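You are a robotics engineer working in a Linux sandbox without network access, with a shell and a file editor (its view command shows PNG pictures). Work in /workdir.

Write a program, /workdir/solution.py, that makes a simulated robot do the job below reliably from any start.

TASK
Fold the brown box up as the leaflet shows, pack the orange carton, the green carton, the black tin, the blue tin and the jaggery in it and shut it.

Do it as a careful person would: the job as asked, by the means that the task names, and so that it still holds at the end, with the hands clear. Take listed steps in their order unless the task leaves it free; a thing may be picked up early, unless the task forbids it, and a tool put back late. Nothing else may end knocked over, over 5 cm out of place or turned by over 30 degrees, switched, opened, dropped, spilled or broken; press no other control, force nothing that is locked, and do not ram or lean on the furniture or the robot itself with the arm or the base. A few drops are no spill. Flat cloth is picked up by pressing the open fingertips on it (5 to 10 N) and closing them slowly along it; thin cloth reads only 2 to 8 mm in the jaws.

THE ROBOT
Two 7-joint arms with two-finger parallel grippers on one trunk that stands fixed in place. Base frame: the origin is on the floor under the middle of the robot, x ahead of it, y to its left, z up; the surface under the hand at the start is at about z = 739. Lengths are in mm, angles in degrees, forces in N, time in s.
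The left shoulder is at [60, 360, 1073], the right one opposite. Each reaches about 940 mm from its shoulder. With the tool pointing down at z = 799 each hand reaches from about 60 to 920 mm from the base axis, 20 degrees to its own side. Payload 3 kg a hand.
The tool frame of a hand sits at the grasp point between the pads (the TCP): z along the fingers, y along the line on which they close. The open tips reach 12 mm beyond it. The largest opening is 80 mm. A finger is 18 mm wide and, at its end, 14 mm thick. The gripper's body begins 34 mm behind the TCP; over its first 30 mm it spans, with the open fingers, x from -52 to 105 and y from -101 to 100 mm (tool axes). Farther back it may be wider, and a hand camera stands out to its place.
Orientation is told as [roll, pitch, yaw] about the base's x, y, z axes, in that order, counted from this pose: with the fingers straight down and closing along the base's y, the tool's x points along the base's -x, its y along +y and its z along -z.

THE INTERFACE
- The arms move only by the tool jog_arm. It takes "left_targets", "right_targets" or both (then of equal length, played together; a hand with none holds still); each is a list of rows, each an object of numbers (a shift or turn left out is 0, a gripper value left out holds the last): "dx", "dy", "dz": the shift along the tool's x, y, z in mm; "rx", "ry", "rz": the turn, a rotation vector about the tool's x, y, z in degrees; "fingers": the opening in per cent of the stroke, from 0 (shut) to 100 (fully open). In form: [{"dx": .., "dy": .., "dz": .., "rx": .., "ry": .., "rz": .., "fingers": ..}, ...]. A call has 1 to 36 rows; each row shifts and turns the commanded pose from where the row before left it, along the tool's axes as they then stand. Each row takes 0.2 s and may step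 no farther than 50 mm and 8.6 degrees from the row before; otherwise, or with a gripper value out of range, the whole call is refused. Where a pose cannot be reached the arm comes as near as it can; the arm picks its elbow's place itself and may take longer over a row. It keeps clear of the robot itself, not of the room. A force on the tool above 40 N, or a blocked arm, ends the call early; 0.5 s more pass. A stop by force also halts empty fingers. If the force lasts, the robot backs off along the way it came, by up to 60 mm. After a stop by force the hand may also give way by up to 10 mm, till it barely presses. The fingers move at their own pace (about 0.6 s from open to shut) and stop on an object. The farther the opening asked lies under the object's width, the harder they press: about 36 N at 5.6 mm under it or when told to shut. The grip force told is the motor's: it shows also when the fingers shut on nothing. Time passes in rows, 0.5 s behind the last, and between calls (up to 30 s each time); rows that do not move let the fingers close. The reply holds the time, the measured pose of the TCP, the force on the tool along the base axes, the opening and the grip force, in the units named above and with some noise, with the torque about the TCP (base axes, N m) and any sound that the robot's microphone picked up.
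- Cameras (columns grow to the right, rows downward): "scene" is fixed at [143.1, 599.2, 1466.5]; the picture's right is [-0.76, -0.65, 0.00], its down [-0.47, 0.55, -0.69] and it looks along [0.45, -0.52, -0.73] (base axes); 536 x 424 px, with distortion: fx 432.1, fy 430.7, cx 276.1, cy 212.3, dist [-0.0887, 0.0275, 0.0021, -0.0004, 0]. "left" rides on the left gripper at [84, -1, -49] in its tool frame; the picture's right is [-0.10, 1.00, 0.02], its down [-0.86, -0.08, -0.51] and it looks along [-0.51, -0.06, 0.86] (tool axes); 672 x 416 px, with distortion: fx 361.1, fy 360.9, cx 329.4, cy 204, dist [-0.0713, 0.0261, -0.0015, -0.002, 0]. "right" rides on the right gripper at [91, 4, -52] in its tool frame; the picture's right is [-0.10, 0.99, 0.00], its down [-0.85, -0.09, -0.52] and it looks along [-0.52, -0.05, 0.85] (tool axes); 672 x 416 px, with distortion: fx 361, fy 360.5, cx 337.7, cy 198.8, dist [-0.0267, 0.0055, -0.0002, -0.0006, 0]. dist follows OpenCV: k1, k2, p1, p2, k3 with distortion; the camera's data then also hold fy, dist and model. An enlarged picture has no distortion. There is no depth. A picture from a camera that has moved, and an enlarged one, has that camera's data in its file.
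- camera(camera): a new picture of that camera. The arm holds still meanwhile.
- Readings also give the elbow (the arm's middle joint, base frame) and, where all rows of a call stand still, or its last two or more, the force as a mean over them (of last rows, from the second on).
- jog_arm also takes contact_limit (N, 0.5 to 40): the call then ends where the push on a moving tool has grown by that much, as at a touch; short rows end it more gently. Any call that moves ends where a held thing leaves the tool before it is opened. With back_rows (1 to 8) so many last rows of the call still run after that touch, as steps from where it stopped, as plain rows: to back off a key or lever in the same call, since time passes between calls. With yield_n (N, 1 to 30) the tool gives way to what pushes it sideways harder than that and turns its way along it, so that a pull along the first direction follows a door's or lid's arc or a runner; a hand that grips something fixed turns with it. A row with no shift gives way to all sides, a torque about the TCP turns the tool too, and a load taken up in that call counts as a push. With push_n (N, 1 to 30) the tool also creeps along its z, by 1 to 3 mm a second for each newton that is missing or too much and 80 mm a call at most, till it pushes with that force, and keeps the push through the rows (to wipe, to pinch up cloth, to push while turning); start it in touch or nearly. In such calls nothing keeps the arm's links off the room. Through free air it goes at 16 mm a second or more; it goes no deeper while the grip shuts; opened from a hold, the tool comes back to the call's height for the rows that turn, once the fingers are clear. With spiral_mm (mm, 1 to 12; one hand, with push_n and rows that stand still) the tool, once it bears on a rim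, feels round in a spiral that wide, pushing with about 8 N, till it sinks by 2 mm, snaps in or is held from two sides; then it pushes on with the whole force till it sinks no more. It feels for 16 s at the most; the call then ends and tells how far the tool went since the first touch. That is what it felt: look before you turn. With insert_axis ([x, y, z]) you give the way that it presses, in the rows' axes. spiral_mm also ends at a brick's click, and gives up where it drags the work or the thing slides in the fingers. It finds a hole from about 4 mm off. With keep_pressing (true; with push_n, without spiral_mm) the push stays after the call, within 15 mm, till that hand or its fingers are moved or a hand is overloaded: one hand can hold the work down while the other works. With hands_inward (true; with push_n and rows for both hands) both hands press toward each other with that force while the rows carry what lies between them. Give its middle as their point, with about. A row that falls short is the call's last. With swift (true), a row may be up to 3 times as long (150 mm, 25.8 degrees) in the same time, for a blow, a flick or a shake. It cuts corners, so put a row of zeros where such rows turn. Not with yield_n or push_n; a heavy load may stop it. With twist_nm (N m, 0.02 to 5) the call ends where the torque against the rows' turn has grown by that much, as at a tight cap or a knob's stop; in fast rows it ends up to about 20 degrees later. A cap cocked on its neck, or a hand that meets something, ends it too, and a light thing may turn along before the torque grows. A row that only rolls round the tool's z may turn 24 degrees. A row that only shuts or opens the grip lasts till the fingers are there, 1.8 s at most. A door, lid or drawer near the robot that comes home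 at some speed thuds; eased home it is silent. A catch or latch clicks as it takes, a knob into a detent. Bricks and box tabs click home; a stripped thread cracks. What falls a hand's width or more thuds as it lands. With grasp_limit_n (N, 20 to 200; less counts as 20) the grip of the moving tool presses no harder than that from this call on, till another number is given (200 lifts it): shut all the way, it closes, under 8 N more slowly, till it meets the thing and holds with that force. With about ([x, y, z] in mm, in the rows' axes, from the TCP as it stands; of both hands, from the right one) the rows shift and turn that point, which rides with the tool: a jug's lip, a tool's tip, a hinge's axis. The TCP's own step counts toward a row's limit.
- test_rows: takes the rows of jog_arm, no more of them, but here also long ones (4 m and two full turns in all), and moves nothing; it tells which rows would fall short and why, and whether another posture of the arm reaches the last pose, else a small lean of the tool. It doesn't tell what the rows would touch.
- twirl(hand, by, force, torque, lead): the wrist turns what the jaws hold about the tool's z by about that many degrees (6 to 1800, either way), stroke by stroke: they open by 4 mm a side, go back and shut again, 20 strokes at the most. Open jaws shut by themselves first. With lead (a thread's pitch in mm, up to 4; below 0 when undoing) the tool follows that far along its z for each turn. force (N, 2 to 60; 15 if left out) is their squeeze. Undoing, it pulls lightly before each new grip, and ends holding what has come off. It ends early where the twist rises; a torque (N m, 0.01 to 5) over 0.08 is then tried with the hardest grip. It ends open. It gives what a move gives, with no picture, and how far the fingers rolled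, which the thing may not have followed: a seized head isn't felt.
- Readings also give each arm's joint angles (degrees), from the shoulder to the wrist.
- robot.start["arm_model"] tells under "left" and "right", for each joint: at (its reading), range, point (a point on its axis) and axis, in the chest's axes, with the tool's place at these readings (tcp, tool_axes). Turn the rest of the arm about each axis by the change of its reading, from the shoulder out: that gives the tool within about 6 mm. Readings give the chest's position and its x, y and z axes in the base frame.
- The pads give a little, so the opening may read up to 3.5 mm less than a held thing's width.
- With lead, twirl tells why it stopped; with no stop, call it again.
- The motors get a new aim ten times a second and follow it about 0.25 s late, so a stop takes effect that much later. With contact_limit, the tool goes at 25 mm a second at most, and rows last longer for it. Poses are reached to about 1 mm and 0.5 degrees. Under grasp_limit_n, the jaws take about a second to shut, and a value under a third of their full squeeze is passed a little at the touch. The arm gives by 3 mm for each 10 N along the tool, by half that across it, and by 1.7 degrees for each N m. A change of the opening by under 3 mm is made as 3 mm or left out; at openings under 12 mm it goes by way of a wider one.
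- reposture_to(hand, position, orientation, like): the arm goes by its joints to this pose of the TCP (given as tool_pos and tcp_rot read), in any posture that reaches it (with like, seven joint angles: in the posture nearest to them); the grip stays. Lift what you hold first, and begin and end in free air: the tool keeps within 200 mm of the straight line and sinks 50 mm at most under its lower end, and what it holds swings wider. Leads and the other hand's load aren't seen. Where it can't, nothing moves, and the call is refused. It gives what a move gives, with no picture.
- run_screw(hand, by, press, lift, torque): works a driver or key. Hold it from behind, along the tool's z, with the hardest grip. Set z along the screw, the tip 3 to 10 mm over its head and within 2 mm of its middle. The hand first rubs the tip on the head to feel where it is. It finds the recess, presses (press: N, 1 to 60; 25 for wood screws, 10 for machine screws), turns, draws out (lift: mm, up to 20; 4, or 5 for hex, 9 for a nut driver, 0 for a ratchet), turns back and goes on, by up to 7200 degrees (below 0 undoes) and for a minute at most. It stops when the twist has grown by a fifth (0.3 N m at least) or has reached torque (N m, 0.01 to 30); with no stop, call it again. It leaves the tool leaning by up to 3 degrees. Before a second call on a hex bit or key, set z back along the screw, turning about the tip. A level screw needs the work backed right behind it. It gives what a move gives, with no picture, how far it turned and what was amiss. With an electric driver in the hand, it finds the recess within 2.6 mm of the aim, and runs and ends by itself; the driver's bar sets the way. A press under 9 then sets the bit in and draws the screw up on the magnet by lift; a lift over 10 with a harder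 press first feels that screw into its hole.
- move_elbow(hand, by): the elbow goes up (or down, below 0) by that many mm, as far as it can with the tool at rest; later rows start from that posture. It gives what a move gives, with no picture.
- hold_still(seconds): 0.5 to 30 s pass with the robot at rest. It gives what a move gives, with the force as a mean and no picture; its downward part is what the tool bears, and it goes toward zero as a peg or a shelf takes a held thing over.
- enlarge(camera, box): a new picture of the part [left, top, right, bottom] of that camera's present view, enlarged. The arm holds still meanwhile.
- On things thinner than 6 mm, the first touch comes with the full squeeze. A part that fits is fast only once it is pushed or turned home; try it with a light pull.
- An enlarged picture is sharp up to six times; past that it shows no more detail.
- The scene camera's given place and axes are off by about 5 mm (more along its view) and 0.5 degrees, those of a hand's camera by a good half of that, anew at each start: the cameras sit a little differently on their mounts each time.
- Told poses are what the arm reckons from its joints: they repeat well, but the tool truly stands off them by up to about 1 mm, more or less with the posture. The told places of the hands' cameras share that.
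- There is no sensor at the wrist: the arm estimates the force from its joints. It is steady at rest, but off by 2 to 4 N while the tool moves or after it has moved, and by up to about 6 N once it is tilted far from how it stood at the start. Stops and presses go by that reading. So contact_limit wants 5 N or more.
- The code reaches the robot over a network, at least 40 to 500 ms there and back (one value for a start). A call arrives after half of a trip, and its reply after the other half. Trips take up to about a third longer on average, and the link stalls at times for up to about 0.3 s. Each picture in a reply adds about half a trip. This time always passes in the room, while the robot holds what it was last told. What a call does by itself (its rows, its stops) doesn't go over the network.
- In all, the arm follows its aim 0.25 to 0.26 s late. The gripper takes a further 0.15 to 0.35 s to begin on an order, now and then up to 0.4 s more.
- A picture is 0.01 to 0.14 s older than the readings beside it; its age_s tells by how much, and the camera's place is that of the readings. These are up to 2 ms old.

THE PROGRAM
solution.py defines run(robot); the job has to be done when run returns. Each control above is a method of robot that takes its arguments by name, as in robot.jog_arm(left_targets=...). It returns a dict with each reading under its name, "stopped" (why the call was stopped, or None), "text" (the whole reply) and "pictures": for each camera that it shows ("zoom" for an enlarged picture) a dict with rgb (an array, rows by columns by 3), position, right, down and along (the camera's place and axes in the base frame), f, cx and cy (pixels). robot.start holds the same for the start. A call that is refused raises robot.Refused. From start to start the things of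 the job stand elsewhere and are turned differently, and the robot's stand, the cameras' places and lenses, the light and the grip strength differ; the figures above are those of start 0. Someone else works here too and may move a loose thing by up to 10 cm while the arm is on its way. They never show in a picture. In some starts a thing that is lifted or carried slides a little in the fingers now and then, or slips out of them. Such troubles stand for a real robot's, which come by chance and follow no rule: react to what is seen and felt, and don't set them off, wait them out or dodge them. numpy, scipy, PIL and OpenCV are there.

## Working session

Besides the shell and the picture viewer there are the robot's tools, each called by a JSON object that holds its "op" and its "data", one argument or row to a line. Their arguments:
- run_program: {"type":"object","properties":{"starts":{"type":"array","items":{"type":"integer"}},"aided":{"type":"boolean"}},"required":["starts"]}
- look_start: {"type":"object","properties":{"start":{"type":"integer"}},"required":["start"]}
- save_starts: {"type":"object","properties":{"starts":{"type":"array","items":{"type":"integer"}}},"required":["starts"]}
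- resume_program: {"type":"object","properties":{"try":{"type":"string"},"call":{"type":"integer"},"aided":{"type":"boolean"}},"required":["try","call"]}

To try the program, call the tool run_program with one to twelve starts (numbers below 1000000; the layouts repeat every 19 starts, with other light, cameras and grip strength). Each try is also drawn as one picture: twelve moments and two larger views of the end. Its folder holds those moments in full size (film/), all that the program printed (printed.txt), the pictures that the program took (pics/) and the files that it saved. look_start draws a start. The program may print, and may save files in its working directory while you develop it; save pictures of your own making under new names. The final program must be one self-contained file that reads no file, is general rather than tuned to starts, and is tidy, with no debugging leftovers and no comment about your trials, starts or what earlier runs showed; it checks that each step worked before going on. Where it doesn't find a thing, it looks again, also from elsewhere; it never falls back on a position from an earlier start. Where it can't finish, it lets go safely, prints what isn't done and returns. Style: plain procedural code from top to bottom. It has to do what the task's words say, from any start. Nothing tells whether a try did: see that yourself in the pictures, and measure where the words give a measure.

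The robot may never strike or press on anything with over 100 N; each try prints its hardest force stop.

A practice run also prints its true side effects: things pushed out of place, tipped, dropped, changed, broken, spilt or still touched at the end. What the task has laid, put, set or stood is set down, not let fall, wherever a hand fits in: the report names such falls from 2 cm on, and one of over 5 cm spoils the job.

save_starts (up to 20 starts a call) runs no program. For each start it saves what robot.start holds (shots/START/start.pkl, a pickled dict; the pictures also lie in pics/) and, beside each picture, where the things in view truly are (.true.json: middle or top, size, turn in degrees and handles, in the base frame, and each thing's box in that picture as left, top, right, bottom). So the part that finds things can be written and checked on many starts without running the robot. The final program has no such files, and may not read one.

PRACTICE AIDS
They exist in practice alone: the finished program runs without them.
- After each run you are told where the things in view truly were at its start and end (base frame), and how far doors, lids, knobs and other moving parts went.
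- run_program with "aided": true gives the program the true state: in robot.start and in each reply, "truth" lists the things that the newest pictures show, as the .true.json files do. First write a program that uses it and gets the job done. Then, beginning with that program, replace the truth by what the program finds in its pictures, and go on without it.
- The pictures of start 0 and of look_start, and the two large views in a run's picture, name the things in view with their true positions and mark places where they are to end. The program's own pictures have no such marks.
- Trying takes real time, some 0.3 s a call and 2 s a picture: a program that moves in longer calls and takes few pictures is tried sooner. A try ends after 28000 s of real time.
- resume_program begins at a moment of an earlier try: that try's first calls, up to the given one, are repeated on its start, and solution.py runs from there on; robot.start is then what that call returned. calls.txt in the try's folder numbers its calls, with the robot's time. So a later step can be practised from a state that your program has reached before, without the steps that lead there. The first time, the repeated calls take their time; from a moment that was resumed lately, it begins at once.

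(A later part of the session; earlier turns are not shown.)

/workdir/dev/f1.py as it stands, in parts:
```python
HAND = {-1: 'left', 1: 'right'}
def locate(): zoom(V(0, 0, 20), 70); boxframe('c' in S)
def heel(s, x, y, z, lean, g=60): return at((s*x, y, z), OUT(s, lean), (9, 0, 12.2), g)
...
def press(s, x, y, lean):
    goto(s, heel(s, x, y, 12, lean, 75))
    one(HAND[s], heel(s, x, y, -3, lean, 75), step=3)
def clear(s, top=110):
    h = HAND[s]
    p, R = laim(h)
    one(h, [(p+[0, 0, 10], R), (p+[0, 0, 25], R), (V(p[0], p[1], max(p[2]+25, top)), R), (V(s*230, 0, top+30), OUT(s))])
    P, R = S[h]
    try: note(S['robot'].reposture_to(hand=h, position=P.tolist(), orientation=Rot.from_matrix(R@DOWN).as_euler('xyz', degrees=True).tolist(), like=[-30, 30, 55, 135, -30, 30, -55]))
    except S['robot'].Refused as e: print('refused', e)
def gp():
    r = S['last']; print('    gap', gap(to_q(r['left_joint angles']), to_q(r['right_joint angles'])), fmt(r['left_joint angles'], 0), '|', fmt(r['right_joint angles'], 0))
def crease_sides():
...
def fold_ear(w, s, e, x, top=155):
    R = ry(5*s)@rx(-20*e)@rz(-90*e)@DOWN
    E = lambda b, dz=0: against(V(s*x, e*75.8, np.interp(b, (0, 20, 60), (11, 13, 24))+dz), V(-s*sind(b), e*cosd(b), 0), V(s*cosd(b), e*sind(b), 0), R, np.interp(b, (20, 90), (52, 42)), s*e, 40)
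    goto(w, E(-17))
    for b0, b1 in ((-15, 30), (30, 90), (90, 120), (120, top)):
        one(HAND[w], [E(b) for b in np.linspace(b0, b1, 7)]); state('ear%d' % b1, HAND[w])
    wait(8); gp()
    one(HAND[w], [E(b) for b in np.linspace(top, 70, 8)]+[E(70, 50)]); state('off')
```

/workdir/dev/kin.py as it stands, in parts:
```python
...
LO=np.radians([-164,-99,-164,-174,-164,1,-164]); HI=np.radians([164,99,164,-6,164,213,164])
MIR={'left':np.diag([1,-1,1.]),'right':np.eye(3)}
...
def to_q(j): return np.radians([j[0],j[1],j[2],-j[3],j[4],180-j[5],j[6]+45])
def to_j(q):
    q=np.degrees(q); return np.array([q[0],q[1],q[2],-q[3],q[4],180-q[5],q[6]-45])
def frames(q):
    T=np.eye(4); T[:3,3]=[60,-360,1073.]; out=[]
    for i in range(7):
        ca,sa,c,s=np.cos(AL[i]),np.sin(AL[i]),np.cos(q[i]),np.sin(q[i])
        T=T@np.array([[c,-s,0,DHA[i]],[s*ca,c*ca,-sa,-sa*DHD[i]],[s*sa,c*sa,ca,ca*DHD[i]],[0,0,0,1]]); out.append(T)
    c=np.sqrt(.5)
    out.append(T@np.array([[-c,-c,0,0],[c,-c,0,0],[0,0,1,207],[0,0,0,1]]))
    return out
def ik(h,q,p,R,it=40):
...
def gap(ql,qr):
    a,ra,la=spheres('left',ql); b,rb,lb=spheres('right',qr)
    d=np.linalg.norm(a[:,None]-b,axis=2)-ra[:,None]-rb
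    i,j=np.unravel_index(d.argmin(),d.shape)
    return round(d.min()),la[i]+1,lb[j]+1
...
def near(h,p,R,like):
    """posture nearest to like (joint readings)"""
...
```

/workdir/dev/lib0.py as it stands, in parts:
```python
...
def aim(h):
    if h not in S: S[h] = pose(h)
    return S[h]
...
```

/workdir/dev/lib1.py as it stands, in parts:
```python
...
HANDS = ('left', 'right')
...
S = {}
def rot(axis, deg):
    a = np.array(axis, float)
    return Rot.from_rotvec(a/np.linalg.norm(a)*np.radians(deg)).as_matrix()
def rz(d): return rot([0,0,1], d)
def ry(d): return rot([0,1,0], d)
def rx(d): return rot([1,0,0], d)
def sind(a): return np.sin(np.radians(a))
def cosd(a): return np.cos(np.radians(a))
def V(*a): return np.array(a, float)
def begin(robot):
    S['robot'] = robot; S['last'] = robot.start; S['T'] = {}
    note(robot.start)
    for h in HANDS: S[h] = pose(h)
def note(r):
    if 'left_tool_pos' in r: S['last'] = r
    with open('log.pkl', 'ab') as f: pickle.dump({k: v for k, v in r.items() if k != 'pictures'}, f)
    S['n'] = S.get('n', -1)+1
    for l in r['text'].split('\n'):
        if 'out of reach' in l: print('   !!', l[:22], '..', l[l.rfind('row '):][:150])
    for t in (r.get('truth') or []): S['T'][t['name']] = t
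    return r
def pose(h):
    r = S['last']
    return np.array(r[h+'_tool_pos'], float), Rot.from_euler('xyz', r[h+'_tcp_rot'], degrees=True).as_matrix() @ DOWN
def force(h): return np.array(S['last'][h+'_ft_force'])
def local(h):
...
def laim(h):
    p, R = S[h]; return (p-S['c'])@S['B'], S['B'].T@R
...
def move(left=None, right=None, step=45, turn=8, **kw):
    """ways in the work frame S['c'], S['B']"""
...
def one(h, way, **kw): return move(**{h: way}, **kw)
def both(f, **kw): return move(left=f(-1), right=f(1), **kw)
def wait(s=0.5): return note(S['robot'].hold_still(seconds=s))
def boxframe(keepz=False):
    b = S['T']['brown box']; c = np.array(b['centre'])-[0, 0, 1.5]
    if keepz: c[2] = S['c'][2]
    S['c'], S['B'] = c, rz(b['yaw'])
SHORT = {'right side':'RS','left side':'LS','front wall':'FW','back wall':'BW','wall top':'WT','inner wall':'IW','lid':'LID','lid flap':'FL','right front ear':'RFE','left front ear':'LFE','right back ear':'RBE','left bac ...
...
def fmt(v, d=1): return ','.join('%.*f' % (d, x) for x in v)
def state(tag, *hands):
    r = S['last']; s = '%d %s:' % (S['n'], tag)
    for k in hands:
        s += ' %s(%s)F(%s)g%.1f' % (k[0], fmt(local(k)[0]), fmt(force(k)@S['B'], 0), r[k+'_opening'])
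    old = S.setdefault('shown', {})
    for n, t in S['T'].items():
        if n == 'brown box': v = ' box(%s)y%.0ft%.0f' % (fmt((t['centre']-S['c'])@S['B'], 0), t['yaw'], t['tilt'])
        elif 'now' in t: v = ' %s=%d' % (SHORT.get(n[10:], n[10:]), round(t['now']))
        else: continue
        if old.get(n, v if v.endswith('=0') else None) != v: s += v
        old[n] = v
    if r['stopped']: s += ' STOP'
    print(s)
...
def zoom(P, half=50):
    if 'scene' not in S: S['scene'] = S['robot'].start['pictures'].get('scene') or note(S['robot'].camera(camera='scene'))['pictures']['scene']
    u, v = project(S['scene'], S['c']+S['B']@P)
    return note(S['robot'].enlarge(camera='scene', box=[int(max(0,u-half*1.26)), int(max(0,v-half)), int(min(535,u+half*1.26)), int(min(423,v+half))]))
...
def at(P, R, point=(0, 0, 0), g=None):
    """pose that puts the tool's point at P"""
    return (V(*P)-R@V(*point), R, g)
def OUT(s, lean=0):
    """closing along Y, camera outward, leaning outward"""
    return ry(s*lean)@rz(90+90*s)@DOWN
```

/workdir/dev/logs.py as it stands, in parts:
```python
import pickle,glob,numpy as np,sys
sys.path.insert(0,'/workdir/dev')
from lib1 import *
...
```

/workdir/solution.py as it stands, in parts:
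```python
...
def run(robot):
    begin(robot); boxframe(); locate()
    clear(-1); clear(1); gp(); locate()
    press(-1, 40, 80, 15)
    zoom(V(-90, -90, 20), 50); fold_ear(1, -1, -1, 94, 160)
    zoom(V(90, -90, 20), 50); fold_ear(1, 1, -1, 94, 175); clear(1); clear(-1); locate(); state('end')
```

```bash
cd /workdir; cat > dev/fake.py <<'E'
"""kinematic stand-in for the robot: reach, joint limits and arm gap only"""
import numpy as np, sys
sys.path.insert(0,'/workdir/dev')
from kin import *
DOWN=np.diag([-1.,1,-1])
class Fake:
    class Refused(Exception): pass
    def __init__(s,c,yaw,jl=(17.1,3,5.3,123.4,-.3,53.6,22.6),jr=(-2.5,-9,.4,134.1,.1,55,-2.2)):
        s.q={'left':to_q(jl),'right':to_q(jr)}; s.g={'left':80,'right':80}
        s.aim={h:s.fk(h) for h in s.q}; s.c=c; s.yaw=yaw; s.reset(); s.start=s.reply()
    def reset(s): s.w={'gap':(999,0,0),'left':0,'right':0,'lim':(99,'',0)}
    def fk(s,h):
        E=frames(s.q[h])[7]; return MIR[h]@E[:3,3],MIR[h]@E[:3,:3]@MIR[h]
    def reply(s):
        r={'text':'','stopped':None,'clock':0,'pictures':{'scene':dict(position=np.array([143,599,1466.]),right=[-.76,-.65,0],down=[-.47,.55,-.69],along=[.45,-.52,-.73],f=432,cx=276,cy=212)},
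           'truth':[dict(name='brown box',centre=np.array(s.c,float),yaw=s.yaw,tilt=0)]}
        for h in s.q:
            p,R=s.aim[h]
            r.update({h+'_tool_pos':p,h+'_tcp_rot':Rot.from_matrix(R@DOWN).as_euler('xyz',degrees=True),h+'_ft_force':np.zeros(3),h+'_torque':np.zeros(3),h+'_opening':s.g[h],h+'_joint angles':to_j(s.q[h])})
        return r
    def check(s):
        s.w['gap']=min(s.w['gap'],gap(s.q['left'],s.q['right']))
        for h in s.q:
            m=np.degrees(np.minimum(s.q[h]-LO,HI-s.q[h])); m[3]=min(m[3],-np.degrees(s.q[h][3])-30)
            s.w['lim']=min(s.w['lim'],(round(m.min()),h[0],int(m.argmin())+1))
    def jog_arm(s,left_targets=None,right_targets=None,**k):
        W={h:w for h,w in(('left',left_targets),('right',right_targets)) if w}
        for i in range(len(next(iter(W.values())))):
            for h in W:
                w=W[h][i]; p,R=s.aim[h]
                s.aim[h]=p+R@[w['dx'],w['dy'],w['dz']],R@Rot.from_rotvec(np.radians([w['rx'],w['ry'],w['rz']])).as_matrix()
                s.q[h],e=ik(h,s.q[h],*s.aim[h],it=15); s.w[h]=max(s.w[h],round(e))
                if 'fingers' in w: s.g[h]=w['fingers']*.8
            s.check()
        return s.reply()
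    def reposture_to(s,hand,position,orientation,like):
        s.aim[hand]=np.array(position),Rot.from_euler('xyz',orientation,degrees=True).as_matrix()@DOWN
        s.q[hand],e=near(hand,*s.aim[hand],like); s.w[hand]=max(s.w[hand],round(e)); s.check(); return s.reply()
    def hold_still(s,**k): return s.reply()
    camera=enlarge=hold_still
    def tell(s):
        w=s.w; s.reset()
        return 'gap %3d(%d,%d) lim %2d%s%d'%(w['gap']+w['lim'])+''.join(' SHORT %s %d'%(h[0],w[h]) for h in s.q if w[h]>1)
E
python - <<'E'
import re
s=open('dev/lib1.py').read()
s=s.replace("""    with open('log.pkl', 'ab') as f: pickle""","""    with open(S.get('log', 'log.pkl'), 'ab') as f: pickle""")
s=s.replace("""print('   !!', l[:22], '..', l[l.rfind('row '):][:150])""","""print('   !!', l[:22], '..', l[l.rfind('row '):][:150]); gp(); raise Stop()
        if 'click' in l or 'thud' in l: print('   sound:', l[:100])""")
s=s.replace("S = {}\n","S = {}\nclass Stop(Exception): pass\ndef run(robot):\n    begin(robot)\n    try: job()\n    except Stop: zoom(V(0, 0, 20), 70); state('stopped')\n")
open('dev/lib1.py','w').write(s)
E
cat > dev/r.py <<'E'
def job():
    boxframe(); locate()
    clear(-1); clear(1); locate()
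    for s in (-1, 1):
        press(-s, 60, 170, 15)
        zoom(V(90*s, -90, 20), 50); fold_ear(s, s, -1, 94, 165); clear(s); clear(-s); locate(); state('end')
E
cat > dev/dry.py <<'E'
import sys; sys.path.insert(0,'/workdir'); sys.path.insert(0,'/workdir/dev')
import io, contextlib
from fake import *
import solution as m
from multiprocessing import Pool
def go(a):
    m.S.clear(); m.S['log']='/dev/null'; f=Fake((a[0],a[1],740),a[2]); out=[]
    m.mark=lambda t: out.append(t+' '+f.tell())
    with contextlib.redirect_stdout(io.StringIO()):
        m.begin(f); m.boxframe(); m.both(lambda s:[(m.V(s*190,0,200),m.rz(90+45*s)@m.DOWN,60),m.heel(s,230,0,130,0)]); m.clear(1); m.clear(-1); f.reset(); m.job()
    return '%s %s'%(a,' | '.join(out+[f.tell()]))
if __name__=='__main__':
    P=eval(sys.argv[1]) if len(sys.argv)>1 else [(520,113,-86)]+[(x,y,-75) for x in(430,520) for y in(120,235)]
    with Pool(4) as p: print('\n'.join(p.map(go,P)))
E
cat > mk.sh <<'E'
cd /workdir; cat dev/lib1.py dev/kin.py dev/f1.py dev/r.py > solution.py
E
sh mk.sh; nproc; time OMP_NUM_THREADS=1 python dev/dry.py
```

```text
2
(520, 113, -86) gap  90(5,8) lim  0l3 SHORT l 2 SHORT r 9
(430, 120, -75) gap  92(8,5) lim  0l4 SHORT l 56 SHORT r 12
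(430, 235, -75) gap  30(5,5) lim  0l4 SHORT l 130
(520, 120, -75) gap  90(5,8) lim  0r7 SHORT r 4
(520, 235, -75) gap  65(8,5) lim -24r4 SHORT l 53 SHORT r 267
real	0m1.460s
user	0m2.051s
sys	0m0.094s
```

```bash
cd /workdir; ls runs/037_start16; cat runs/037_start16/printed.txt | cut -c1-170; python - <<'E'
s=open('dev/f1.py').read()
s=s.replace("R = ry(5*s)@rx(-20*e)@rz(-90*e)@DOWN","R = OUT(s, 12)").replace("s*e, 40)","s*e, 50)")
s=s.replace("HAND = {","def mark(t): pass\nHAND = {")
open('dev/f1.py','w').write(s)
E
cat > dev/r.py <<'E'
def job():
    boxframe(); locate()
    clear(-1); clear(1); locate(); mark('park')
    for s in (-1, 1):
        press(-s, 50, 60, 15); mark('press')
        zoom(V(90*s, -90, 20), 50); fold_ear(s, s, -1, 94, 165); mark('ear'); clear(s); clear(-s); locate(); state('end'); mark('park')
E
sh mk.sh; OMP_NUM_THREADS=1 python dev/dry.py
```

```text
calls.txt
film
film.png
log.pkl
pics
printed.txt
solution.py
5 ear30: l(-84.1,-130.0,26.5)F(-3,-1,1)g0.0 box(0,1,1)y-86t0 LS=89 RS=80 RBE=-1 LFE=26 LBE=-1 RFE=-1 RW=1 LW=1
6 ear60: l(-64.3,-115.7,35.4)F(-1,0,0)g0.0 LS=91 LFE=58
7 ear90: l(-54.4,-94.3,35.7)F(-1,-5,5)g0.0 LS=92 LFE=95
8 ear120: l(-48.5,-74.8,35.5)F(-1,-3,5)g0.0 box(2,5,1)y-88t0 LFE=118
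9 ear155: l(-60.4,-47.1,35.4)F(-0,-1,-0)g0.0 LS=77 LFE=148
11 off: box(1,4,1)y-88t0 LS=75 LFE=87
21 ear30: r(84.9,-131.5,21.1)F(2,-1,-0)g0.0 box(0,0,2)y-88t0 RS=89 LFE=84 RFE=26
22 ear60: r(64.9,-116.7,29.8)F(1,-2,1)g0.0 RS=90 RFE=62
23 ear90: r(55.3,-95.6,30.9)F(0,-3,5)g0.0 box(0,2,2)y-88t0 RS=92 RFE=96
   !! right hand out of reac .. row 5: the arm would meet the other arm; short by 4.0 mm and 0.0 degrees)
24 ear120: r(50.2,-85.9,31.2)F(2,-8,7)g0.0 box(-1,5,2)y-87t0 LFE=83 RFE=106
   !! right hand out of reac .. row 2: the arm would meet the other arm; short by 8.0 mm and 0.0 degrees)
25 ear170: r(50.2,-85.8,31.2)F(2,-8,7)g0.0
   !! right hand out of reac .. row 2: the arm would meet the other arm; short by 14.0 mm and 0.0 degrees)
27 off: box(-1,5,2)y-86t0 RFE=107
   !! right hand out of reac .. row 1: the arm would meet the other arm; short by 6.0 mm and 0.0 degrees)
32 end: box(0,0,1)y-80t0 RS=55 LFE=75 RFE=86
(520, 113, -86) park gap 291(5,5) lim 26l4 | press gap 176(8,8) lim 26l4 | ear gap  63(8,8) lim  7l4 | park gap  98(8,5) lim 12l4 | press gap 176(8,8) lim 26l4 | ear gap  63(8,8) lim 26r4 | park gap  67(5,8) lim 26l4 | gap 999(0,0) lim 990
(430, 120, -75) park gap 273(5,5) lim  2l4 | press gap 174(5,5) lim  2l4 | ear gap  20(5,5) lim  0l4 SHORT l 105 | park gap  64(5,5) lim  0l6 SHORT l 16 | press gap 146(5,8) lim  2l4 | ear gap  34(5,6) lim 16r4 | park gap  34(5,8) lim  2l4 | gap 999(0,0) lim 990
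(430, 235, -75) park gap 277(5,5) lim  5l4 | press gap 158(5,5) lim  5l4 | ear gap  41(3,5) lim  0l2 SHORT l 622 | park gap  99(8,5) lim  0l6 SHORT l 8 | press gap 115(5,8) lim  5l4 | ear gap  35(5,7) lim 27l4 | park gap  34(5,8) lim  4l4 | gap 999(0,0) lim 990
(520, 120, -75) park gap 278(5,5) lim 18l4 | press gap 169(5,5) lim 18l4 | ear gap -10(5,5) lim  5l4 | park gap  40(5,5) lim  0l6 SHORT l 63 | press gap 176(8,8) lim 18l4 | ear gap  63(8,8) lim 29r4 | park gap  69(5,8) lim 18l4 | gap 999(0,0) lim 990
(520, 235, -75) park gap 276(5,5) lim 20l4 | press gap 150(5,5) lim 20l4 | ear gap  -2(5,5) lim  0l4 SHORT l 5 | park gap  48(5,5) lim  0l6 SHORT l 125 | press gap 170(5,8) lim 20l4 | ear gap  47(5,6) lim 39l4 | park gap  50(5,8) lim 20l4 | gap 999(0,0) lim 990
```

```bash
cd /workdir; for n in 022 023 024 025 026 027 028 029 030 031 032 033 034 035; do echo "== $n $(wc -l < runs/${n}_start16/printed.txt)"; sed -n '1,400p' runs/${n}_start16/printed.txt | cut -c1-130 | awk 'NR%3==0' | head -4; done
```

```text
== 022 5
0.5/0.7(-6,-1.2) 2.2/2.3(-4,-2.3) 3.8/3.1(-4,-1.8) 4.7/3.3(-5,-0.8) 6.5/3.6(-4,-1.8) 7.3/3.8(-5,-2.5) 8.9/4.4(-5,-0.7) 9.4/4.5(-5,
== 023 3
a12          t=12 l p=[-101.    -0.4   20.8] F=[-1.5  1.   0.3] g=69.9/0 box[519, 114, 740] y-86 t0
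== 024 7
5 a10: l(-149.9,-0.2,20.2)F(-15,1,-1)g60.0 r(151.1,0.1,19.4)F(12,-0,-0)g60.0 box(1,-0,8)y-86t0 BW=-1
8 a40: l(-135.2,-0.2,42.1)F(-1,-0,-1)g60.0 r(135.2,-0.2,42.0)F(-1,-1,-0)g60.0
== 025 15
140,5 gap 282.3 z 4.6 4.8 H 5 Fz -1 LS -0.0 RS -0.0 box 4.5
138,11 gap 281.6 z 10.6 10.0 H 8 Fz 0 LS -0.0 RS -0.0 box 9.5
135,14 gap 281.1 z 13.6 13.2 H 15 Fz -1 LS 0.5 RS 0.2 box 12.5
131,21 gap 262.6 z 22.0 21.4 H 1 Fz 0 LS 0.8 RS 0.9 box 1.5
== 026 11
5 a4: l(-103.2,14.8,30.2)F(-4,1,-1)g75.6 r(105.4,15.5,16.2)F(1,-4,11)g74.9 box(0,1,7)y-86t4 BW=1 RS=4 LS=1
8 a16: l(-94.8,14.9,77.6)F(-7,0,0)g76.0 r(105.6,15.6,16.4)F(2,-4,12)g74.9 box(3,1,25)y-86t15 BW=4 RS=14 LS=4
11 a28: l(-74.9,14.8,121.6)F(-1,1,-0)g74.9 r(105.4,15.8,16.2)F(1,-3,11)g74.9
== 027 10
5 a32: l(-65.8,14.6,135.4)F(1,-0,-1)g74.9 r(106.3,15.8,16.5)F(1,-2,11)g74.9 box(0,1,1)y-86t0
   t 11.4 r 12.23 off 120.30
10 wait: r(106.1,15.9,16.5)F(1,-1,12)g74.9 box(0,0,1)y-86t0
== 028 7
5 t0.25: l(-148.4,10.3,19.2)F(0,-0,-1)g69.9
8 t1.00: l(-143.0,9.6,38.4)F(-3,0,-0)g69.9
== 029 26
side2 0 6 [-0.0 0.5 r48.8 o-1.5 H12][2.3 0.7 r48.0 o0.1 H10][-0.0 1.0 r41.1 o36.9 H1]
side2/0 0 3 [-0.0 0.7 r49.6 o-2.2 H5][2.7 0.7 r49.6 o-2.0 H9][-0.0 1.1 r43.9 o37.2 H0]
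side2/0 1.2 6 [-0.0 -0.0 r48.7 o-0.6 H11][2.7 1.0 r48.2 o-0.7 H12][-0.0 1.1 r41.0 o38.3 H-0]
side2/-3 1.2 3 [-0.0 0.7 r49.6 o-1.2 H6][2.9 0.7 r49.5 o-0.9 H5][-0.0 1.2 r44.5 o38.7 H1]
== 030 6
0 6 [-0.0 0.2 o-1.3 H14][3.5 0.4 o-1.0 H10][7.0 1.9 o-0.7 H11][10.5 3.9 o-0.2 H10][13.8 6.4 o0.2 H12][17.4 7.5 o0.8 H13][-0.0 0.3 
39 end: r(111.3,15.2,16.4)F(4,-2,13)g74.9 box(-1,1,6)y-86t3 RS=3
== 031 11
7 low: l(-108.6,14.6,63.2)F(1,2,0)g69.9 r(113.7,16.3,16.6)F(3,-3,13)g74.9 box(1,1,6)y-86t3 BW=0 RS=3 LS=1
10 back: r(112.8,16.5,16.8)F(2,-2,12)g74.9 box(2,2,16)y-86t9 FW=2 BW=2 RS=10 LS=2
13 wait:
== 032 17
6 free: box(-3,-2,1)y-85t0 LS=14 BW=3 RW=1
10 a90: l(-97.1,-0.4,48.0)F(0,1,0)g60.0 r(94.5,-0.4,47.2)F(1,1,-0)g60.0 box(-29,1,1)y-87t0 RBE=0 BW=2
13 off:
16 off:
== 033 22
7 off: RS=38
10 a75: r(116.8,0.2,42.3)F(3,0,-1)g60.0 RS=71
13 a90: r(107.5,0.8,45.3)F(5,-1,0)g60.0 RS=87
16 off: RS=52
== 034 17
7 off: RS=67 RBE=-1
11 a138: r(81.4,-0.1,37.2)F(2,0,1)g60.0 box(-1,0,1)y-87t0 RS=131 RBE=-3
16 off: RS=78 RBE=-1
21 a138: r(81.0,0.5,38.2)F(0,1,3)g60.0 RS=130 RBE=-3
== 035 19
14 free: box(0,0,1)y-86t0 FW=1 BW=0 RS=12 RW=1
25 free: box(0,0,1)y-86t0 FW=1 BW=0 LS=16 LW=1
31 off: box(-58,1,1)y-86t0 FW=0 RS=16
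   FORCE stopped in row 11 (right hand): the force on the tool passed its limit at 40 N (the readin
```

```bash
cd /workdir; python - <<'E'
s=open('dev/f1.py').read()
s=s.replace("R = OUT(s, 12)","R = ry(5*s)@rx(-20*e)@rz(90)@DOWN").replace("s*e, 50)","-s, 40)")
open('dev/f1.py','w').write(s)
s=open('dev/dry.py').read()
s=s.replace("m.begin(f);","m.S['arg']=a[3:]; m.begin(f);").replace("out+[f.tell()]","out").replace("Pool(4)","Pool(2)")
open('dev/dry.py','w').write(s)
E
cat > dev/r.py <<'E'
def job():
    x, y = S['arg']
    press(-1, x, y, 15)
    for s in (-1, 1):
        fold_ear(1, s, -1, 94, 165); mark('F%d'%s)
    clear(-1); clear(1); S['robot'].reset()
    press(1, 45, -20, 15)
    for s in (-1, 1):
        fold_ear(-1, s, 1, 94, 165); mark('B%d'%s)
E
sh mk.sh; OMP_NUM_THREADS=1 python dev/dry.py "[(x,y,w,a,b) for a,b in ((108,200),) for w in (-78,-55,-30,0) for x,y in((430,130),(430,235),(520,130),(520,235))]"
```

```text
(430, 130, -78, 108, 200) F-1 gap  53(2,6) lim  4l4 | F1 gap 117(2,6) lim  0r7 SHORT r 14 | B-1 gap -24(8,8) lim  4l4 | B1 gap -49(8,7) lim 48l4
(430, 235, -78, 108, 200) F-1 gap   6(2,6) lim  7l4 | F1 gap  51(2,6) lim  0r7 | B-1 gap -24(8,8) lim  7l4 | B1 gap -54(5,6) lim 42r2
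(520, 130, -78, 108, 200) F-1 gap 100(5,8) lim 20l4 | F1 gap 125(5,8) lim  0r7 | B-1 gap -24(8,8) lim 20l4 | B1 gap -49(8,7) lim 39l2
(520, 235, -78, 108, 200) F-1 gap  71(2,5) lim 22l4 | F1 gap 129(2,6) lim 17r7 | B-1 gap -24(8,8) lim 22l4 | B1 gap -56(5,6) lim 35r2
(430, 130, -55, 108, 200) F-1 gap  12(3,6) lim  0l4 SHORT l 52 | F1 gap  24(3,6) lim  0r7 | B-1 gap -24(8,8) lim  0l4 SHORT l 52 | B1 gap -61(5,6) lim 33l2
(430, 235, -55, 108, 200) F-1 gap  50(1,6) lim  0l4 SHORT l 47 | F1 gap 113(1,6) lim 23r7 | B-1 gap -24(8,8) lim  0l4 SHORT l 47 | B1 gap -49(8,7) lim 17l1
(520, 130, -55, 108, 200) F-1 gap 100(5,8) lim  6l4 | F1 gap 125(5,8) lim 20r6 | B-1 gap -24(8,8) lim  6l4 | B1 gap -49(8,7) lim 39r2
(520, 235, -55, 108, 200) F-1 gap 105(5,8) lim  6l4 | F1 gap 129(5,8) lim 34r6 | B-1 gap -24(8,8) lim  6l4 | B1 gap -49(8,7) lim 30r2
(430, 130, -30, 108, 200) F-1 gap 113(8,8) lim  0l2 SHORT l 333 | F1 gap 156(8,8) lim 23r6 | B-1 gap -24(8,8) lim  0l2 SHORT l 287 | B1 gap -62(5,6) lim 27l4
(430, 235, -30, 108, 200) F-1 gap 101(5,8) lim  0l2 SHORT l 325 | F1 gap 127(5,8) lim 12l3 | B-1 gap -24(8,8) lim  0l2 SHORT l 285 | B1 gap -49(8,7) lim 23l4
(520, 130, -30, 108, 200) F-1 gap 107(5,8) lim  0l4 SHORT l 14 SHORT r 7 | F1 gap 134(5,8) lim  0r6 SHORT r 44 | B-1 gap -24(8,8) lim  0l4 SHORT l 14 | B1 gap -49(8,7) lim 34r2
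(520, 235, -30, 108, 200) F-1 gap 100(5,8) lim -5r4 SHORT l 67 SHORT r 7 | F1 gap 125(5,8) lim 30l6 | B-1 gap -24(8,8) lim  0l4 SHORT l 67 SHORT r 7 | B1 gap -49(8,7) lim 36r2
(430, 130, 0, 108, 200) F-1 gap 108(5,6) lim  0l4 SHORT l 128 | F1 gap 130(5,5) lim  9l4 | B-1 gap -24(8,8) lim  0l4 SHORT l 41 | B1 gap -49(8,7) lim 12l4
(430, 235, 0, 108, 200) F-1 gap 133(2,5) lim -14r4 SHORT l 494 SHORT r 33 | F1 gap 169(2,5) lim  0l2 | B-1 gap -49(5,5) lim -14r4 SHORT l 326 SHORT r 33 | B1 gap -49(8,7) lim 10l4
(520, 130, 0, 108, 200) F-1 gap  41(5,8) lim -24r4 SHORT r 258 | F1 gap 205(5,8) lim -24r4 SHORT r 190 | B-1 gap -31(5,5) lim -24r4 SHORT r 224 | B1 gap -61(8,5) lim -24r4
(520, 235, 0, 108, 200) F-1 gap  23(6,5) lim -24r4 SHORT l 53 SHORT r 265 | F1 gap 139(6,5) lim -24r4 SHORT r 232 | B-1 gap -41(5,5) lim -4r4 SHORT l 47 SHORT r 89 | B1 gap -49(8,7) lim -1r4
```

```bash
cd /workdir; cat > dev/f1.py <<'E'
def mark(t): pass
HAND = {-1: 'left', 1: 'right'}
LIKE = [-30, 30, 55, 135, -30, 30, -55]
def locate(): zoom(V(0, 0, 20), 70); boxframe('c' in S)
def heel(s, x, y, z, lean, g=60): return at((s*x, y, z), OUT(s, lean), (9, 0, 12.2), g)
def toe(s, x, y, z, lean, d=0, g=60): return at((s*x, y, z), OUT(s, lean), (-9, 0, 12.2-d), g)
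def settle(s):
    P, R = S[HAND[s]]
    try: note(S['robot'].reposture_to(hand=HAND[s], position=P.tolist(), orientation=Rot.from_matrix(R@DOWN).as_euler('xyz', degrees=True).tolist(), like=LIKE))
    except S['robot'].Refused as e: print('refused', e)
def goto(s, target, top=110):
    p, R = laim(HAND[s]); q, Q, g = target
    one(HAND[s], [(V(p[0], p[1], max(p[2], top)), R), (V(q[0], q[1], max(q[2], top)), Q, g), target])
def press(s, x, y, lean):
    goto(s, heel(s, x, y, 12, lean, 75))
    one(HAND[s], heel(s, x, y, -3, lean, 75), step=3)
def clear(s, top=110):
    h = HAND[s]
    p, R = laim(h)
    park = (V(520, S['c'][1]-s*230, S['c'][2]+top+30)-S['c'])@S['B']
    one(h, [(p+[0, 0, 10], R), (p+[0, 0, 25], R), (V(p[0], p[1], max(p[2]+25, top)), R), (park, S['B'].T@rz(-80)@OUT(s))])
    settle(s)
def gp():
    r = S['last']; print('    gap', gap(to_q(r['left_joint angles']), to_q(r['right_joint angles'])), fmt(r['left_joint angles'], 0), '|', fmt(r['right_joint angles'], 0))
def crease_sides():
    press(1, 118, 15, 15)
    R = ry(-2.5)@rz(90)@DOWN
    A = lambda a, r, z=0: at((91.5-r*cosd(a), 15, z+r*sind(a)), R, (0, 35, 12.2), 70)
    goto(-1, A(0, 240, 15))
    move([A(0, 240, 5), A(0, 238), A(0, 234), A(0, 227.2)])
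    move([A(a, 227.2) for a in range(1, 37)]); wait(5); state('T', 'left')
    move([A(a, 227.2) for a in range(35, 9, -2)]+[A(10, 245)]); state('low')
    clear(1); clear(-1); locate(); state('free')
    press(-1, 118, 15, 15)
    F = lambda a: toe(1, 228*cosd(a)-91.5, 15, 228*sind(a), min(3+3*a, 34-0.4*a), min(5+a, 12))
    goto(1, heel(1, 175, 15, 1.5, 12))
    move(None, [F(a) for a in (3, 4, 6, 8, *range(10, 51, 4))], step=12); wait(5); state('T2', *HANDS)
    move(None, [F(a) for a in range(50, 9, -4)]+[heel(1, 190, 15, 30, 20)]); state('low')
    clear(-1); clear(1); locate(); state('free')
def raise_side(s):
    def Q(a):
        lean, d = min(25, a-3), min(13, 6.5+a/10)
        r = 50.2 if a <= 65 else 50.2-d
        return toe(s, 91.5+r*cosd(a)+1.5*sind(a)-(2 if a < 65 else 0), 0, 1.5+r*sind(a)-1.5*cosd(a), lean, d if a <= 65 else 0)
    goto(s, heel(s, 175, 0, 1.5, 12))
    one(HAND[s], [Q(a) for a in range(15, 141, 5)], step=8); wait(8); state('side', *HANDS)
    one(HAND[s], [Q(a) for a in range(140, 69, -10)]+[heel(s, 150, 0, 40, 20)]); state('off')
ROD = np.array([(x, k*y, z) for x in (-9, 9) for k in (-1, 1) for y, z in ((14, 12.2), (19, -10))])
def lean(toward, deg): return rot(np.cross([0, 0, 1], toward), deg)
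def against(o, D, N, R, r, low):
    """the shut fingers touch the face through o with direction D and normal N at radius r, their lowest point at low"""
    pts = ROD@R.T; tip = R@V(0, 0, 12.2)
    return (o+(r-tip@D)*D+(1.5-(pts@N).min())*N+V(0, 0, low-pts[:, 2].min()), R, 0)
def fold_ear(w, s, e, x=94, top=165):
    def E(b, dz=0):
        D, N = V(-s*sind(b), e*cosd(b), 0), V(s*cosd(b), e*sind(b), 0)
        return against(V(s*x, e*75.8, 0), D, N, lean(N, np.interp(b, (90, 160), (15, 3)))@OUT(w), np.interp(b, (20, 90), (52, 42)), np.interp(b, (0, 90, 130), (6, 8, 17))+dz)
    goto(w, E(-17))
    for b0, b1 in ((-15, 30), (30, 90), (90, 120), (120, top)):
        one(HAND[w], [E(b) for b in np.linspace(b0, b1, 7)]); state('ear%d' % b1, HAND[w])
    wait(8)
    one(HAND[w], [E(b) for b in np.linspace(top, 70, 8)]+[E(70, 50)]); state('off')
E
cat > dev/r.py <<'E'
def job():
    press(-1, 108, 200, 15)
    for s in (-1, 1):
        fold_ear(1, s, -1); mark('F%d'%s)
    fold_ear(1, 1, 1); mark('B1')
    clear(-1); clear(1); S['robot'].reset()
    press(1, 50, -20, 15)
    fold_ear(-1, -1, 1); mark('B-1')
E
sh mk.sh; OMP_NUM_THREADS=1 python dev/dry.py "[(x,y,w) for w in (-86,-72,-60) for x,y in((430,130),(430,235),(520,113),(520,235))]"
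```

```text
(430, 130, -86) F-1 gap  22(5,7) lim 29l4 | F1 gap  73(5,8) lim 22r4 | B1 gap  56(5,6) lim 30r4 | B-1 gap  21(8,8) lim 29l4
(430, 235, -86) F-1 gap  -2(2,5) lim -10r4 SHORT r 6 | F1 gap  18(2,5) lim 32r6 | B1 gap  31(5,6) lim 35r4 | B-1 gap  21(5,6) lim 25l4
(520, 113, -86) F-1 gap  28(5,7) lim 29l4 | F1 gap  73(5,8) lim 31r6 | B1 gap  56(5,6) lim 36r2 | B-1 gap  21(8,8) lim 29l4
(520, 235, -86) F-1 gap  16(5,6) lim -24r4 SHORT r 190 | F1 gap  40(5,6) lim -24r4 SHORT r 234 | B1 gap  31(5,6) lim -24r4 SHORT r 275 | B-1 gap  20(5,6) lim 31l4
(430, 130, -72) F-1 gap  33(5,7) lim 29l4 | F1 gap  76(5,8) lim 23r6 | B1 gap  71(5,5) lim 28r4 | B-1 gap  21(8,8) lim 21l4
(430, 235, -72) F-1 gap -15(2,5) lim 28r2 | F1 gap  45(2,6) lim 40r6 | B1 gap  42(5,6) lim 12r4 | B-1 gap  21(8,8) lim 21l4
(520, 113, -72) F-1 gap  36(5,7) lim 29l4 | F1 gap  78(5,8) lim 34r6 | B1 gap  72(5,5) lim 23r4 | B-1 gap  21(8,8) lim 29l4
(520, 235, -72) F-1 gap  27(5,7) lim 10r4 | F1 gap  73(5,8) lim 45r2 | B1 gap  52(5,6) lim -24r4 SHORT r 110 | B-1 gap  21(8,8) lim 31l4
(430, 130, -60) F-1 gap  39(5,7) lim 29l4 | F1 gap  80(5,8) lim 26r6 | B1 gap  71(5,5) lim 28r4 | B-1 gap  21(8,8) lim 14l4
(430, 235, -60) F-1 gap  -6(2,5) lim 31l4 | F1 gap  62(2,6) lim 37l4 | B1 gap  31(5,5) lim -24r4 SHORT r 145 | B-1 gap  21(8,8) lim 16l4
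(520, 113, -60) F-1 gap  44(5,8) lim 29l4 | F1 gap  87(5,8) lim 38r6 | B1 gap  58(5,5) lim -7r4 SHORT r 4 | B-1 gap  21(8,8) lim 29l4
(520, 235, -60) F-1 gap  30(5,7) lim 30r2 | F1 gap  73(5,8) lim 42r2 | B1 gap  70(5,5) lim -24r4 SHORT r 94 | B-1 gap  21(8,8) lim 31l4
```

```bash
cd /workdir; python - <<'E'
s=open('dev/f1.py').read()
s=s.replace("lean(N, np.interp(b, (90, 160), (15, 3)))@OUT(w)","ry(s*np.interp(b, (60, 120), (14, 0)))@rx(-e*np.interp(b, (0, 60, 90, 120), (0, 10, 10, 0))*(e < 0))@OUT(w)")
open('dev/f1.py','w').write(s)
E
sh mk.sh; OMP_NUM_THREADS=1 python dev/dry.py "[(x,y,w) for w in (-86,-76,-66) for x,y in((435,110),(435,205),(500,110),(500,205))]"
```

```text
(435, 110, -86) F-1 gap  26(5,7) lim 29l4 | F1 gap  62(5,8) lim 18r4 | B1 gap  77(5,6) lim 26r4 | B-1 gap  22(8,8) lim 29l4
(435, 205, -86) F-1 gap   9(2,5) lim 27r2 | F1 gap  47(2,5) lim 33r4 | B1 gap  55(5,6) lim 40r2 | B-1 gap  22(8,8) lim 25l4
(500, 110, -86) F-1 gap  25(5,7) lim 29l4 | F1 gap  62(5,8) lim 26r6 | B1 gap  74(5,6) lim 34r4 | B-1 gap  22(8,8) lim 29l4
(500, 205, -86) F-1 gap  25(5,6) lim  9r4 | F1 gap  66(5,7) lim 40r4 | B1 gap  55(5,6) lim 32r2 | B-1 gap  22(8,8) lim 30l4
(435, 110, -76) F-1 gap  31(5,7) lim 29l4 | F1 gap  65(5,8) lim 20r4 | B1 gap  88(8,8) lim 25r4 | B-1 gap  22(8,8) lim 27l4
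(435, 205, -76) F-1 gap   1(2,5) lim 30l4 | F1 gap  59(2,6) lim 34r4 | B1 gap  63(5,6) lim 35r2 | B-1 gap  22(8,8) lim 22l4
(500, 110, -76) F-1 gap  30(5,7) lim 29l4 | F1 gap  64(5,8) lim 28r6 | B1 gap  88(8,8) lim 34r4 | B-1 gap  22(8,8) lim 29l4
(500, 205, -76) F-1 gap  24(5,7) lim 29r2 | F1 gap  63(5,8) lim 41r6 | B1 gap  66(5,6) lim 26r2 | B-1 gap  22(8,8) lim 30l4
(435, 110, -66) F-1 gap  37(5,7) lim 29l4 | F1 gap  69(5,8) lim 23r6 | B1 gap  88(8,8) lim 26r4 | B-1 gap  22(8,8) lim 21l4
(435, 205, -66) F-1 gap  13(2,5) lim 30l4 | F1 gap  59(2,6) lim 36r6 | B1 gap  71(5,6) lim 29r2 | B-1 gap  22(8,8) lim 19l4
(500, 110, -66) F-1 gap  38(5,7) lim 29l4 | F1 gap  70(5,8) lim 33r6 | B1 gap  88(8,8) lim 31r2 | B-1 gap  22(8,8) lim 29l4
(500, 205, -66) F-1 gap  26(5,7) lim 30l4 | F1 gap  62(5,8) lim 43r6 | B1 gap  77(5,6) lim 16r4 | B-1 gap  22(8,8) lim 30l4
```

```bash
cd /workdir; cat >> dev/f1.py <<'E'
def lift_front():
    R = rx(2.5)@OUT(1)
    A = lambda y, z: at((20, y, z), R, (0, 35, 12.2), 70)
    def W(a):
        r = np.interp(a, (30, 60), (98.6, 104.6))
        return A(-79-r*cosd(a)-1.5*sind(a), r*sind(a)-np.interp(a, (35, 80), (0, 18)))
    goto(1, A(-192, 15))
    one('right', [A(-192, 5), A(-190, 0), A(-185, 0), W(0)]); state('pre', 'right')
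    one('right', [W(a) for a in range(2, 31, 2)]); state('w30', 'right')
    one('right', [W(a) for a in range(33, 61, 3)]); state('w60', 'right')
    one('right', [W(a) for a in range(65, 91, 5)]); state('w90', 'right')
    one('right', [A(-80.5+38*sind(c), 52+36*cosd(c)) for c in range(10, 91, 10)]); state('c90', 'right'); zoom(V(0, -70, 30), 50); wait(3)
    one('right', [A(-80.5+38*sind(c), 52+36*cosd(c)) for c in range(80, 29, -10)]+[A(-110, 80), A(-125, 75), A(-125, 115)]); state('off', 'right')
def roll_front():
    R = OUT(1)
    G = lambda y, z, g: at((35, y, z), R, (0, -g/2, 12.2), g)
    goto(1, G(-150, 62, 50), 125)
    one('right', [G(-110, 64, 50), G(-80, 66, 50)], step=5); state('r1', 'right')
    one('right', [G(-60, 64, 50), G(-42, 54, 50)], step=5); state('r2', 'right')
    def C(c):
        r = np.interp(c, (0, 60), (32, 40)); y = -72.5+r*cosd(c)+1.5*sind(c)
        return G(y, 51.3-r*sind(c)+1.5*cosd(c), y+82)
    for c in (0, 30, 60): one('right', [C(b) for b in range(c, c+31, 5)]); state('c%d' % (c+30), 'right')
    p, R = laim('right'); one('right', (p, R, 0)); state('pinch', 'right'); zoom(V(0, -70, 30), 50)
    one('right', (p, R, 40)); state('open', 'right')
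E
cat > dev/r.py <<'E'
def job():
    boxframe(); locate(); clear(-1); clear(1); locate()
    press(-1, 108, 200, 15)
    for s in (-1, 1):
        fold_ear(1, s, -1); mark('F%d'%s)
    clear(1); clear(-1); locate(); state('ears')
    press(-1, 45, 90, 15); lift_front(); mark('lift'); zoom(V(0, -70, 30), 50); roll_front(); mark('roll')
    clear(1); clear(-1); locate(); state('end')
E
sh mk.sh; OMP_NUM_THREADS=1 python dev/dry.py "[(520,113,-86)]+[(x,y,w) for w in (-76,) for x,y in((435,110),(435,205),(500,110),(500,205))]"
```

```text
(520, 113, -86) F-1 gap  25(5,7) lim 29l4 | F1 gap  62(5,8) lim 30r4 | lift gap   4(5,7) lim 29l4 | roll gap  14(5,8) lim 41r4
(435, 110, -76) F-1 gap  31(5,7) lim 29l4 | F1 gap  65(5,8) lim 20r4 | lift gap   6(8,8) lim 25r4 | roll gap  27(5,8) lim 28r4
(435, 205, -76) F-1 gap   1(2,5) lim 30l4 | F1 gap  59(2,6) lim 34r4 | lift gap -17(5,7) lim 26l4 | roll gap   4(5,8) lim 30l4
(500, 110, -76) F-1 gap  30(5,7) lim 29l4 | F1 gap  64(5,8) lim 28r6 | lift gap   6(8,8) lim 29l4 | roll gap  28(5,8) lim 35r4
(500, 205, -76) F-1 gap  24(5,7) lim 29r2 | F1 gap  63(5,8) lim 41r6 | lift gap  -7(5,7) lim 30l4 | roll gap   8(5,8) lim 43l4
```

```bash
cd /workdir; python - <<'E'
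s=open('dev/f1.py').read()
s=s.replace("at((20, y, z), R, (0, 35, 12.2), 70)","at((53, y, z), R, (0, 35, 12.2), 70)").replace("(98.6, 104.6)","(101.5, 107.5)").replace("A(-192","A(-195").replace("A(-190, 0), A(-185, 0)","A(-193, 0), A(-188, 0)")
s=s.replace("at((35, y, z), R, (0, -g/2","at((53, y, z), R, (0, -g/2")
open('dev/f1.py','w').write(s)
E
sed -i 's/press(-1, 45, 90, 15)/press(-1, 45, 90, 18)/' dev/r.py
sh mk.sh; OMP_NUM_THREADS=1 python dev/dry.py "[(520,113,-86)]+[(x,y,w) for w in (-76,) for x,y in((435,110),(435,205),(500,110),(500,205))]"
```

```text
(520, 113, -86) F-1 gap  25(5,7) lim 29l4 | F1 gap  62(5,8) lim 30r4 | lift gap  38(5,8) lim 29l4 | roll gap  43(5,8) lim 38r4
(435, 110, -76) F-1 gap  31(5,7) lim 29l4 | F1 gap  65(5,8) lim 20r4 | lift gap  40(8,8) lim 25r4 | roll gap  52(5,8) lim 25r4
(435, 205, -76) F-1 gap   1(2,5) lim 30l4 | F1 gap  59(2,6) lim 34r4 | lift gap  12(5,6) lim 25l4 | roll gap  20(5,6) lim 29l4
(500, 110, -76) F-1 gap  30(5,7) lim 29l4 | F1 gap  64(5,8) lim 28r6 | lift gap  40(8,8) lim 29l4 | roll gap  55(8,8) lim 32r4
(500, 205, -76) F-1 gap  24(5,7) lim 29r2 | F1 gap  63(5,8) lim 41r6 | lift gap  26(5,7) lim 30l4 | roll gap  32(5,6) lim 42l4
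```

{"op": "resume_program", "data": {
  "try": "036_start16",
  "call": 44,
  "aided": true
}}

```text
start 16: the program ran to its end; ended at 229 s after 54 calls; force stops 1, the hardest at 40 N; side effects: none; picture: runs/042_start16/film.png
truly, at the start (base frame, mm): brown box middle [518.0, 111.0, 740.0], turned -86.0 degrees; orange carton middle [744.0, -231.0, 756.0], turned 180.0 degrees; brown box inside top [520.0, 111.0, 742.0], turned -86.0 degrees; green carton middle [721.0, -153.0, 756.0], turned 133.0 degrees; black tin middle [598.0, -153.0, 756.0], turned 74.0 degrees; blue tin middle [646.0, -273.0, 756.0], turned 70.0 degrees; jaggery middle [525.0, -240.0, 757.0], turned -138.0 degrees; yellow towel middle [407.0, -579.0, 759.0], its own corners [[430.0, -688.0, 739.0], [479.0, -633.0, 753.0], [352.0, -453.0, 739.0], [437.0, -653.0, 782.0]], 18% lying open; remedy board middle [633.0, -220.0, 742.0], turned -79.0 degrees; brown box front wall middle [414.0, 103.0, 740.0], turned to -0.0 degrees (shut 90.0, open 0.0); brown box back wall middle [622.0, 118.0, 740.0], turned to -0.0 degrees (shut 90.0, open 0.0); brown box right side middle [527.0, -5.0, 740.0], turned to 0.0 degrees (shut 90.0, open 0.0); brown box left side middle [510.0, 227.0, 740.0], turned to 0.0 degrees (shut 90.0, open 0.0); brown box wall top middle [386.0, 101.0, 740.0], turned to -0.0 degrees (shut 90.0, open 0.0); brown box right front ear middle [422.0, -13.0, 740.0], turned to -0.0 degrees (shut 90.0, open 0.0); brown box left front ear middle [405.0, 220.0, 740.0], turned to -0.0 degrees (shut 90.0, open 0.0)
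truly, at the end (base frame, mm): brown box middle [522.0, 110.0, 740.0], turned -86.0 degrees; brown box inside top [523.0, 110.0, 742.0], turned -86.0 degrees; black tin middle [598.0, -153.0, 756.0], turned 74.0 degrees; jaggery middle [525.0, -240.0, 757.0], turned -138.0 degrees; brown box right side middle [528.0, 14.0, 765.0], turned to 79.5 degrees (shut 90.0, open 0.0); brown box left side middle [516.0, 208.0, 764.0], turned to 74.7 degrees (shut 90.0, open 0.0); brown box left back ear middle [619.0, 215.0, 764.0], turned to -1.1 degrees (shut 90.0, open 0.0); brown box right front ear middle [450.0, 38.0, 770.0], turned to 89.8 degrees (shut 90.0, open 0.0); remedy board middle [633.0, -220.0, 742.0], turned -79.0 degrees; brown box right back ear middle [631.0, 20.0, 765.0], turned to -1.1 degrees (shut 90.0, open 0.0); brown box left front ear middle [445.0, 175.0, 772.0], turned to 97.0 degrees (shut 90.0, open 0.0); brown box left lid wing middle [721.0, 229.0, 740.0], turned to 0.1 degrees (shut 90.0, open 0.0); brown box front wall middle [418.0, 103.0, 740.0], turned to 0.7 degrees (shut 90.0, open 0.0); brown box back wall middle [626.0, 117.0, 740.0], turned to -0.0 degrees (shut 90.0, open 0.0); brown box right lid wing middle [735.0, 17.0, 741.0], turned to 1.3 degrees (shut 90.0, open 0.0); brown box wall top middle [389.0, 102.0, 741.0], turned to 0.7 degrees (shut 90.0, open 0.0)
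truly, parts that move: brown box front wall turns from 90 (shut) to 0 (open) degrees: -0 at the start, -0.2 to 0.9 on the way, 0.7 at the end; brown box back wall turns from 90 (shut) to 0 (open) degrees: -0 at the start, -0 to 0.7 on the way, -0 at the end; brown box right side turns from 90 (shut) to 0 (open) degrees: 0 at the start, 0 to 89.3 on the way, 79.5 at the end; brown box left side turns from 90 (shut) to 0 (open) degrees: 0 at the start, 0 to 88.5 on the way, 74.7 at the end; brown box wall top turns from 90 (shut) to 0 (open) degrees: -0 at the start, -0 to 0.7 on the way, 0.7 at the end; brown box right front ear turns from 90 (shut) to 0 (open) degrees: -0 at the start, -1.2 to 162.5 on the way, 89.8 at the end; brown box left front ear turns from 90 (shut) to 0 (open) degrees: -0 at the start, -1.2 to 163.7 on the way, 97 at the end; brown box right back ear turns from 90 (shut) to 0 (open) degrees: -1.2 at the start, -1.2 to -1.1 on the way, -1.1 at the end
11 ear30: r(-85.6,-129.1,21.8)F(-2,-1,0)g0.0 box(1,2,1)y-86t0 LS=84 RS=80 RBE=-1 LFE=24 LBE=-1 RFE=-1
12 ear90: r(-53.6,-94.2,23.1)F(-1,-1,1)g0.0 box(2,2,2)y-86t1 LS=88 LFE=93
13 ear120: r(-46.9,-73.7,26.4)F(-1,-1,0)g0.0 box(2,2,1)y-86t0 LS=80 LFE=124
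14 ear165: r(-69.0,-39.5,29.0)F(1,-1,1)g0.0 LS=73 LFE=164
16 off: box(1,2,1)y-86t0 LS=75 LFE=97
18 ear30: r(85.3,-128.3,21.5)F(1,-1,-0)g0.0 box(-1,1,2)y-86t0 RS=84 RFE=26
19 ear90: r(53.7,-94.2,22.3)F(0,-1,0)g0.0 box(-1,1,2)y-86t1 RS=89 BW=1 RFE=95
20 ear120: r(46.9,-73.5,25.7)F(1,-0,2)g0.0 box(0,1,1)y-86t0 RS=82 BW=0 RFE=124
21 ear165: r(69.1,-38.0,28.8)F(-2,1,1)g0.0 RS=74 RFE=162
23 off: RS=75 RFE=96
28 ears: box(0,0,1)y-86t0
32 pre: r(52.6,-148.1,15.3)F(-1,-8,5)g71.4 box(1,3,1)y-85t0 RS=81 RFE=106
33 w30: r(53.2,-132.8,64.2)F(0,0,-0)g70.3 box(1,4,1)y-85t0 RS=80 FW=1 RFE=96 WT=1
34 w60: r(52.6,-99.9,96.8)F(-1,0,1)g70.3 box(1,3,1)y-85t0
35 w90: r(53.0,-46.2,103.3)F(1,-1,0)g70.3
36 c90: r(52.8,-8.3,66.2)F(-0,-0,2)g70.3
39 off: r(53.0,-91.2,128.7)F(-0,0,0)g70.3
42 r1: r(52.6,-105.6,78.4)F(1,-0,0)g50.2
43 r2: r(52.6,-67.3,66.2)F(0,-1,1)g50.2
44 c30: r(52.5,-61.8,46.8)F(-0,-0,0)g42.2
45 c60: r(52.6,-67.3,29.4)F(0,1,-0)g30.4
46 c90: r(52.8,-76.6,23.7)F(0,1,0)g11.4 RFE=89
   FORCE stopped in row 1 (left hand): the force on the tool passed its limit at 40 N (the readings
47 pinch: r(52.4,-76.0,24.2)F(-0,1,-1)g2.7 box(3,1,1)y-86t0 RFE=90 STOP
49 open: r(52.6,-77.0,23.4)F(-0,0,-0)g39.9
54 end: box(0,0,1)y-86t0
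```

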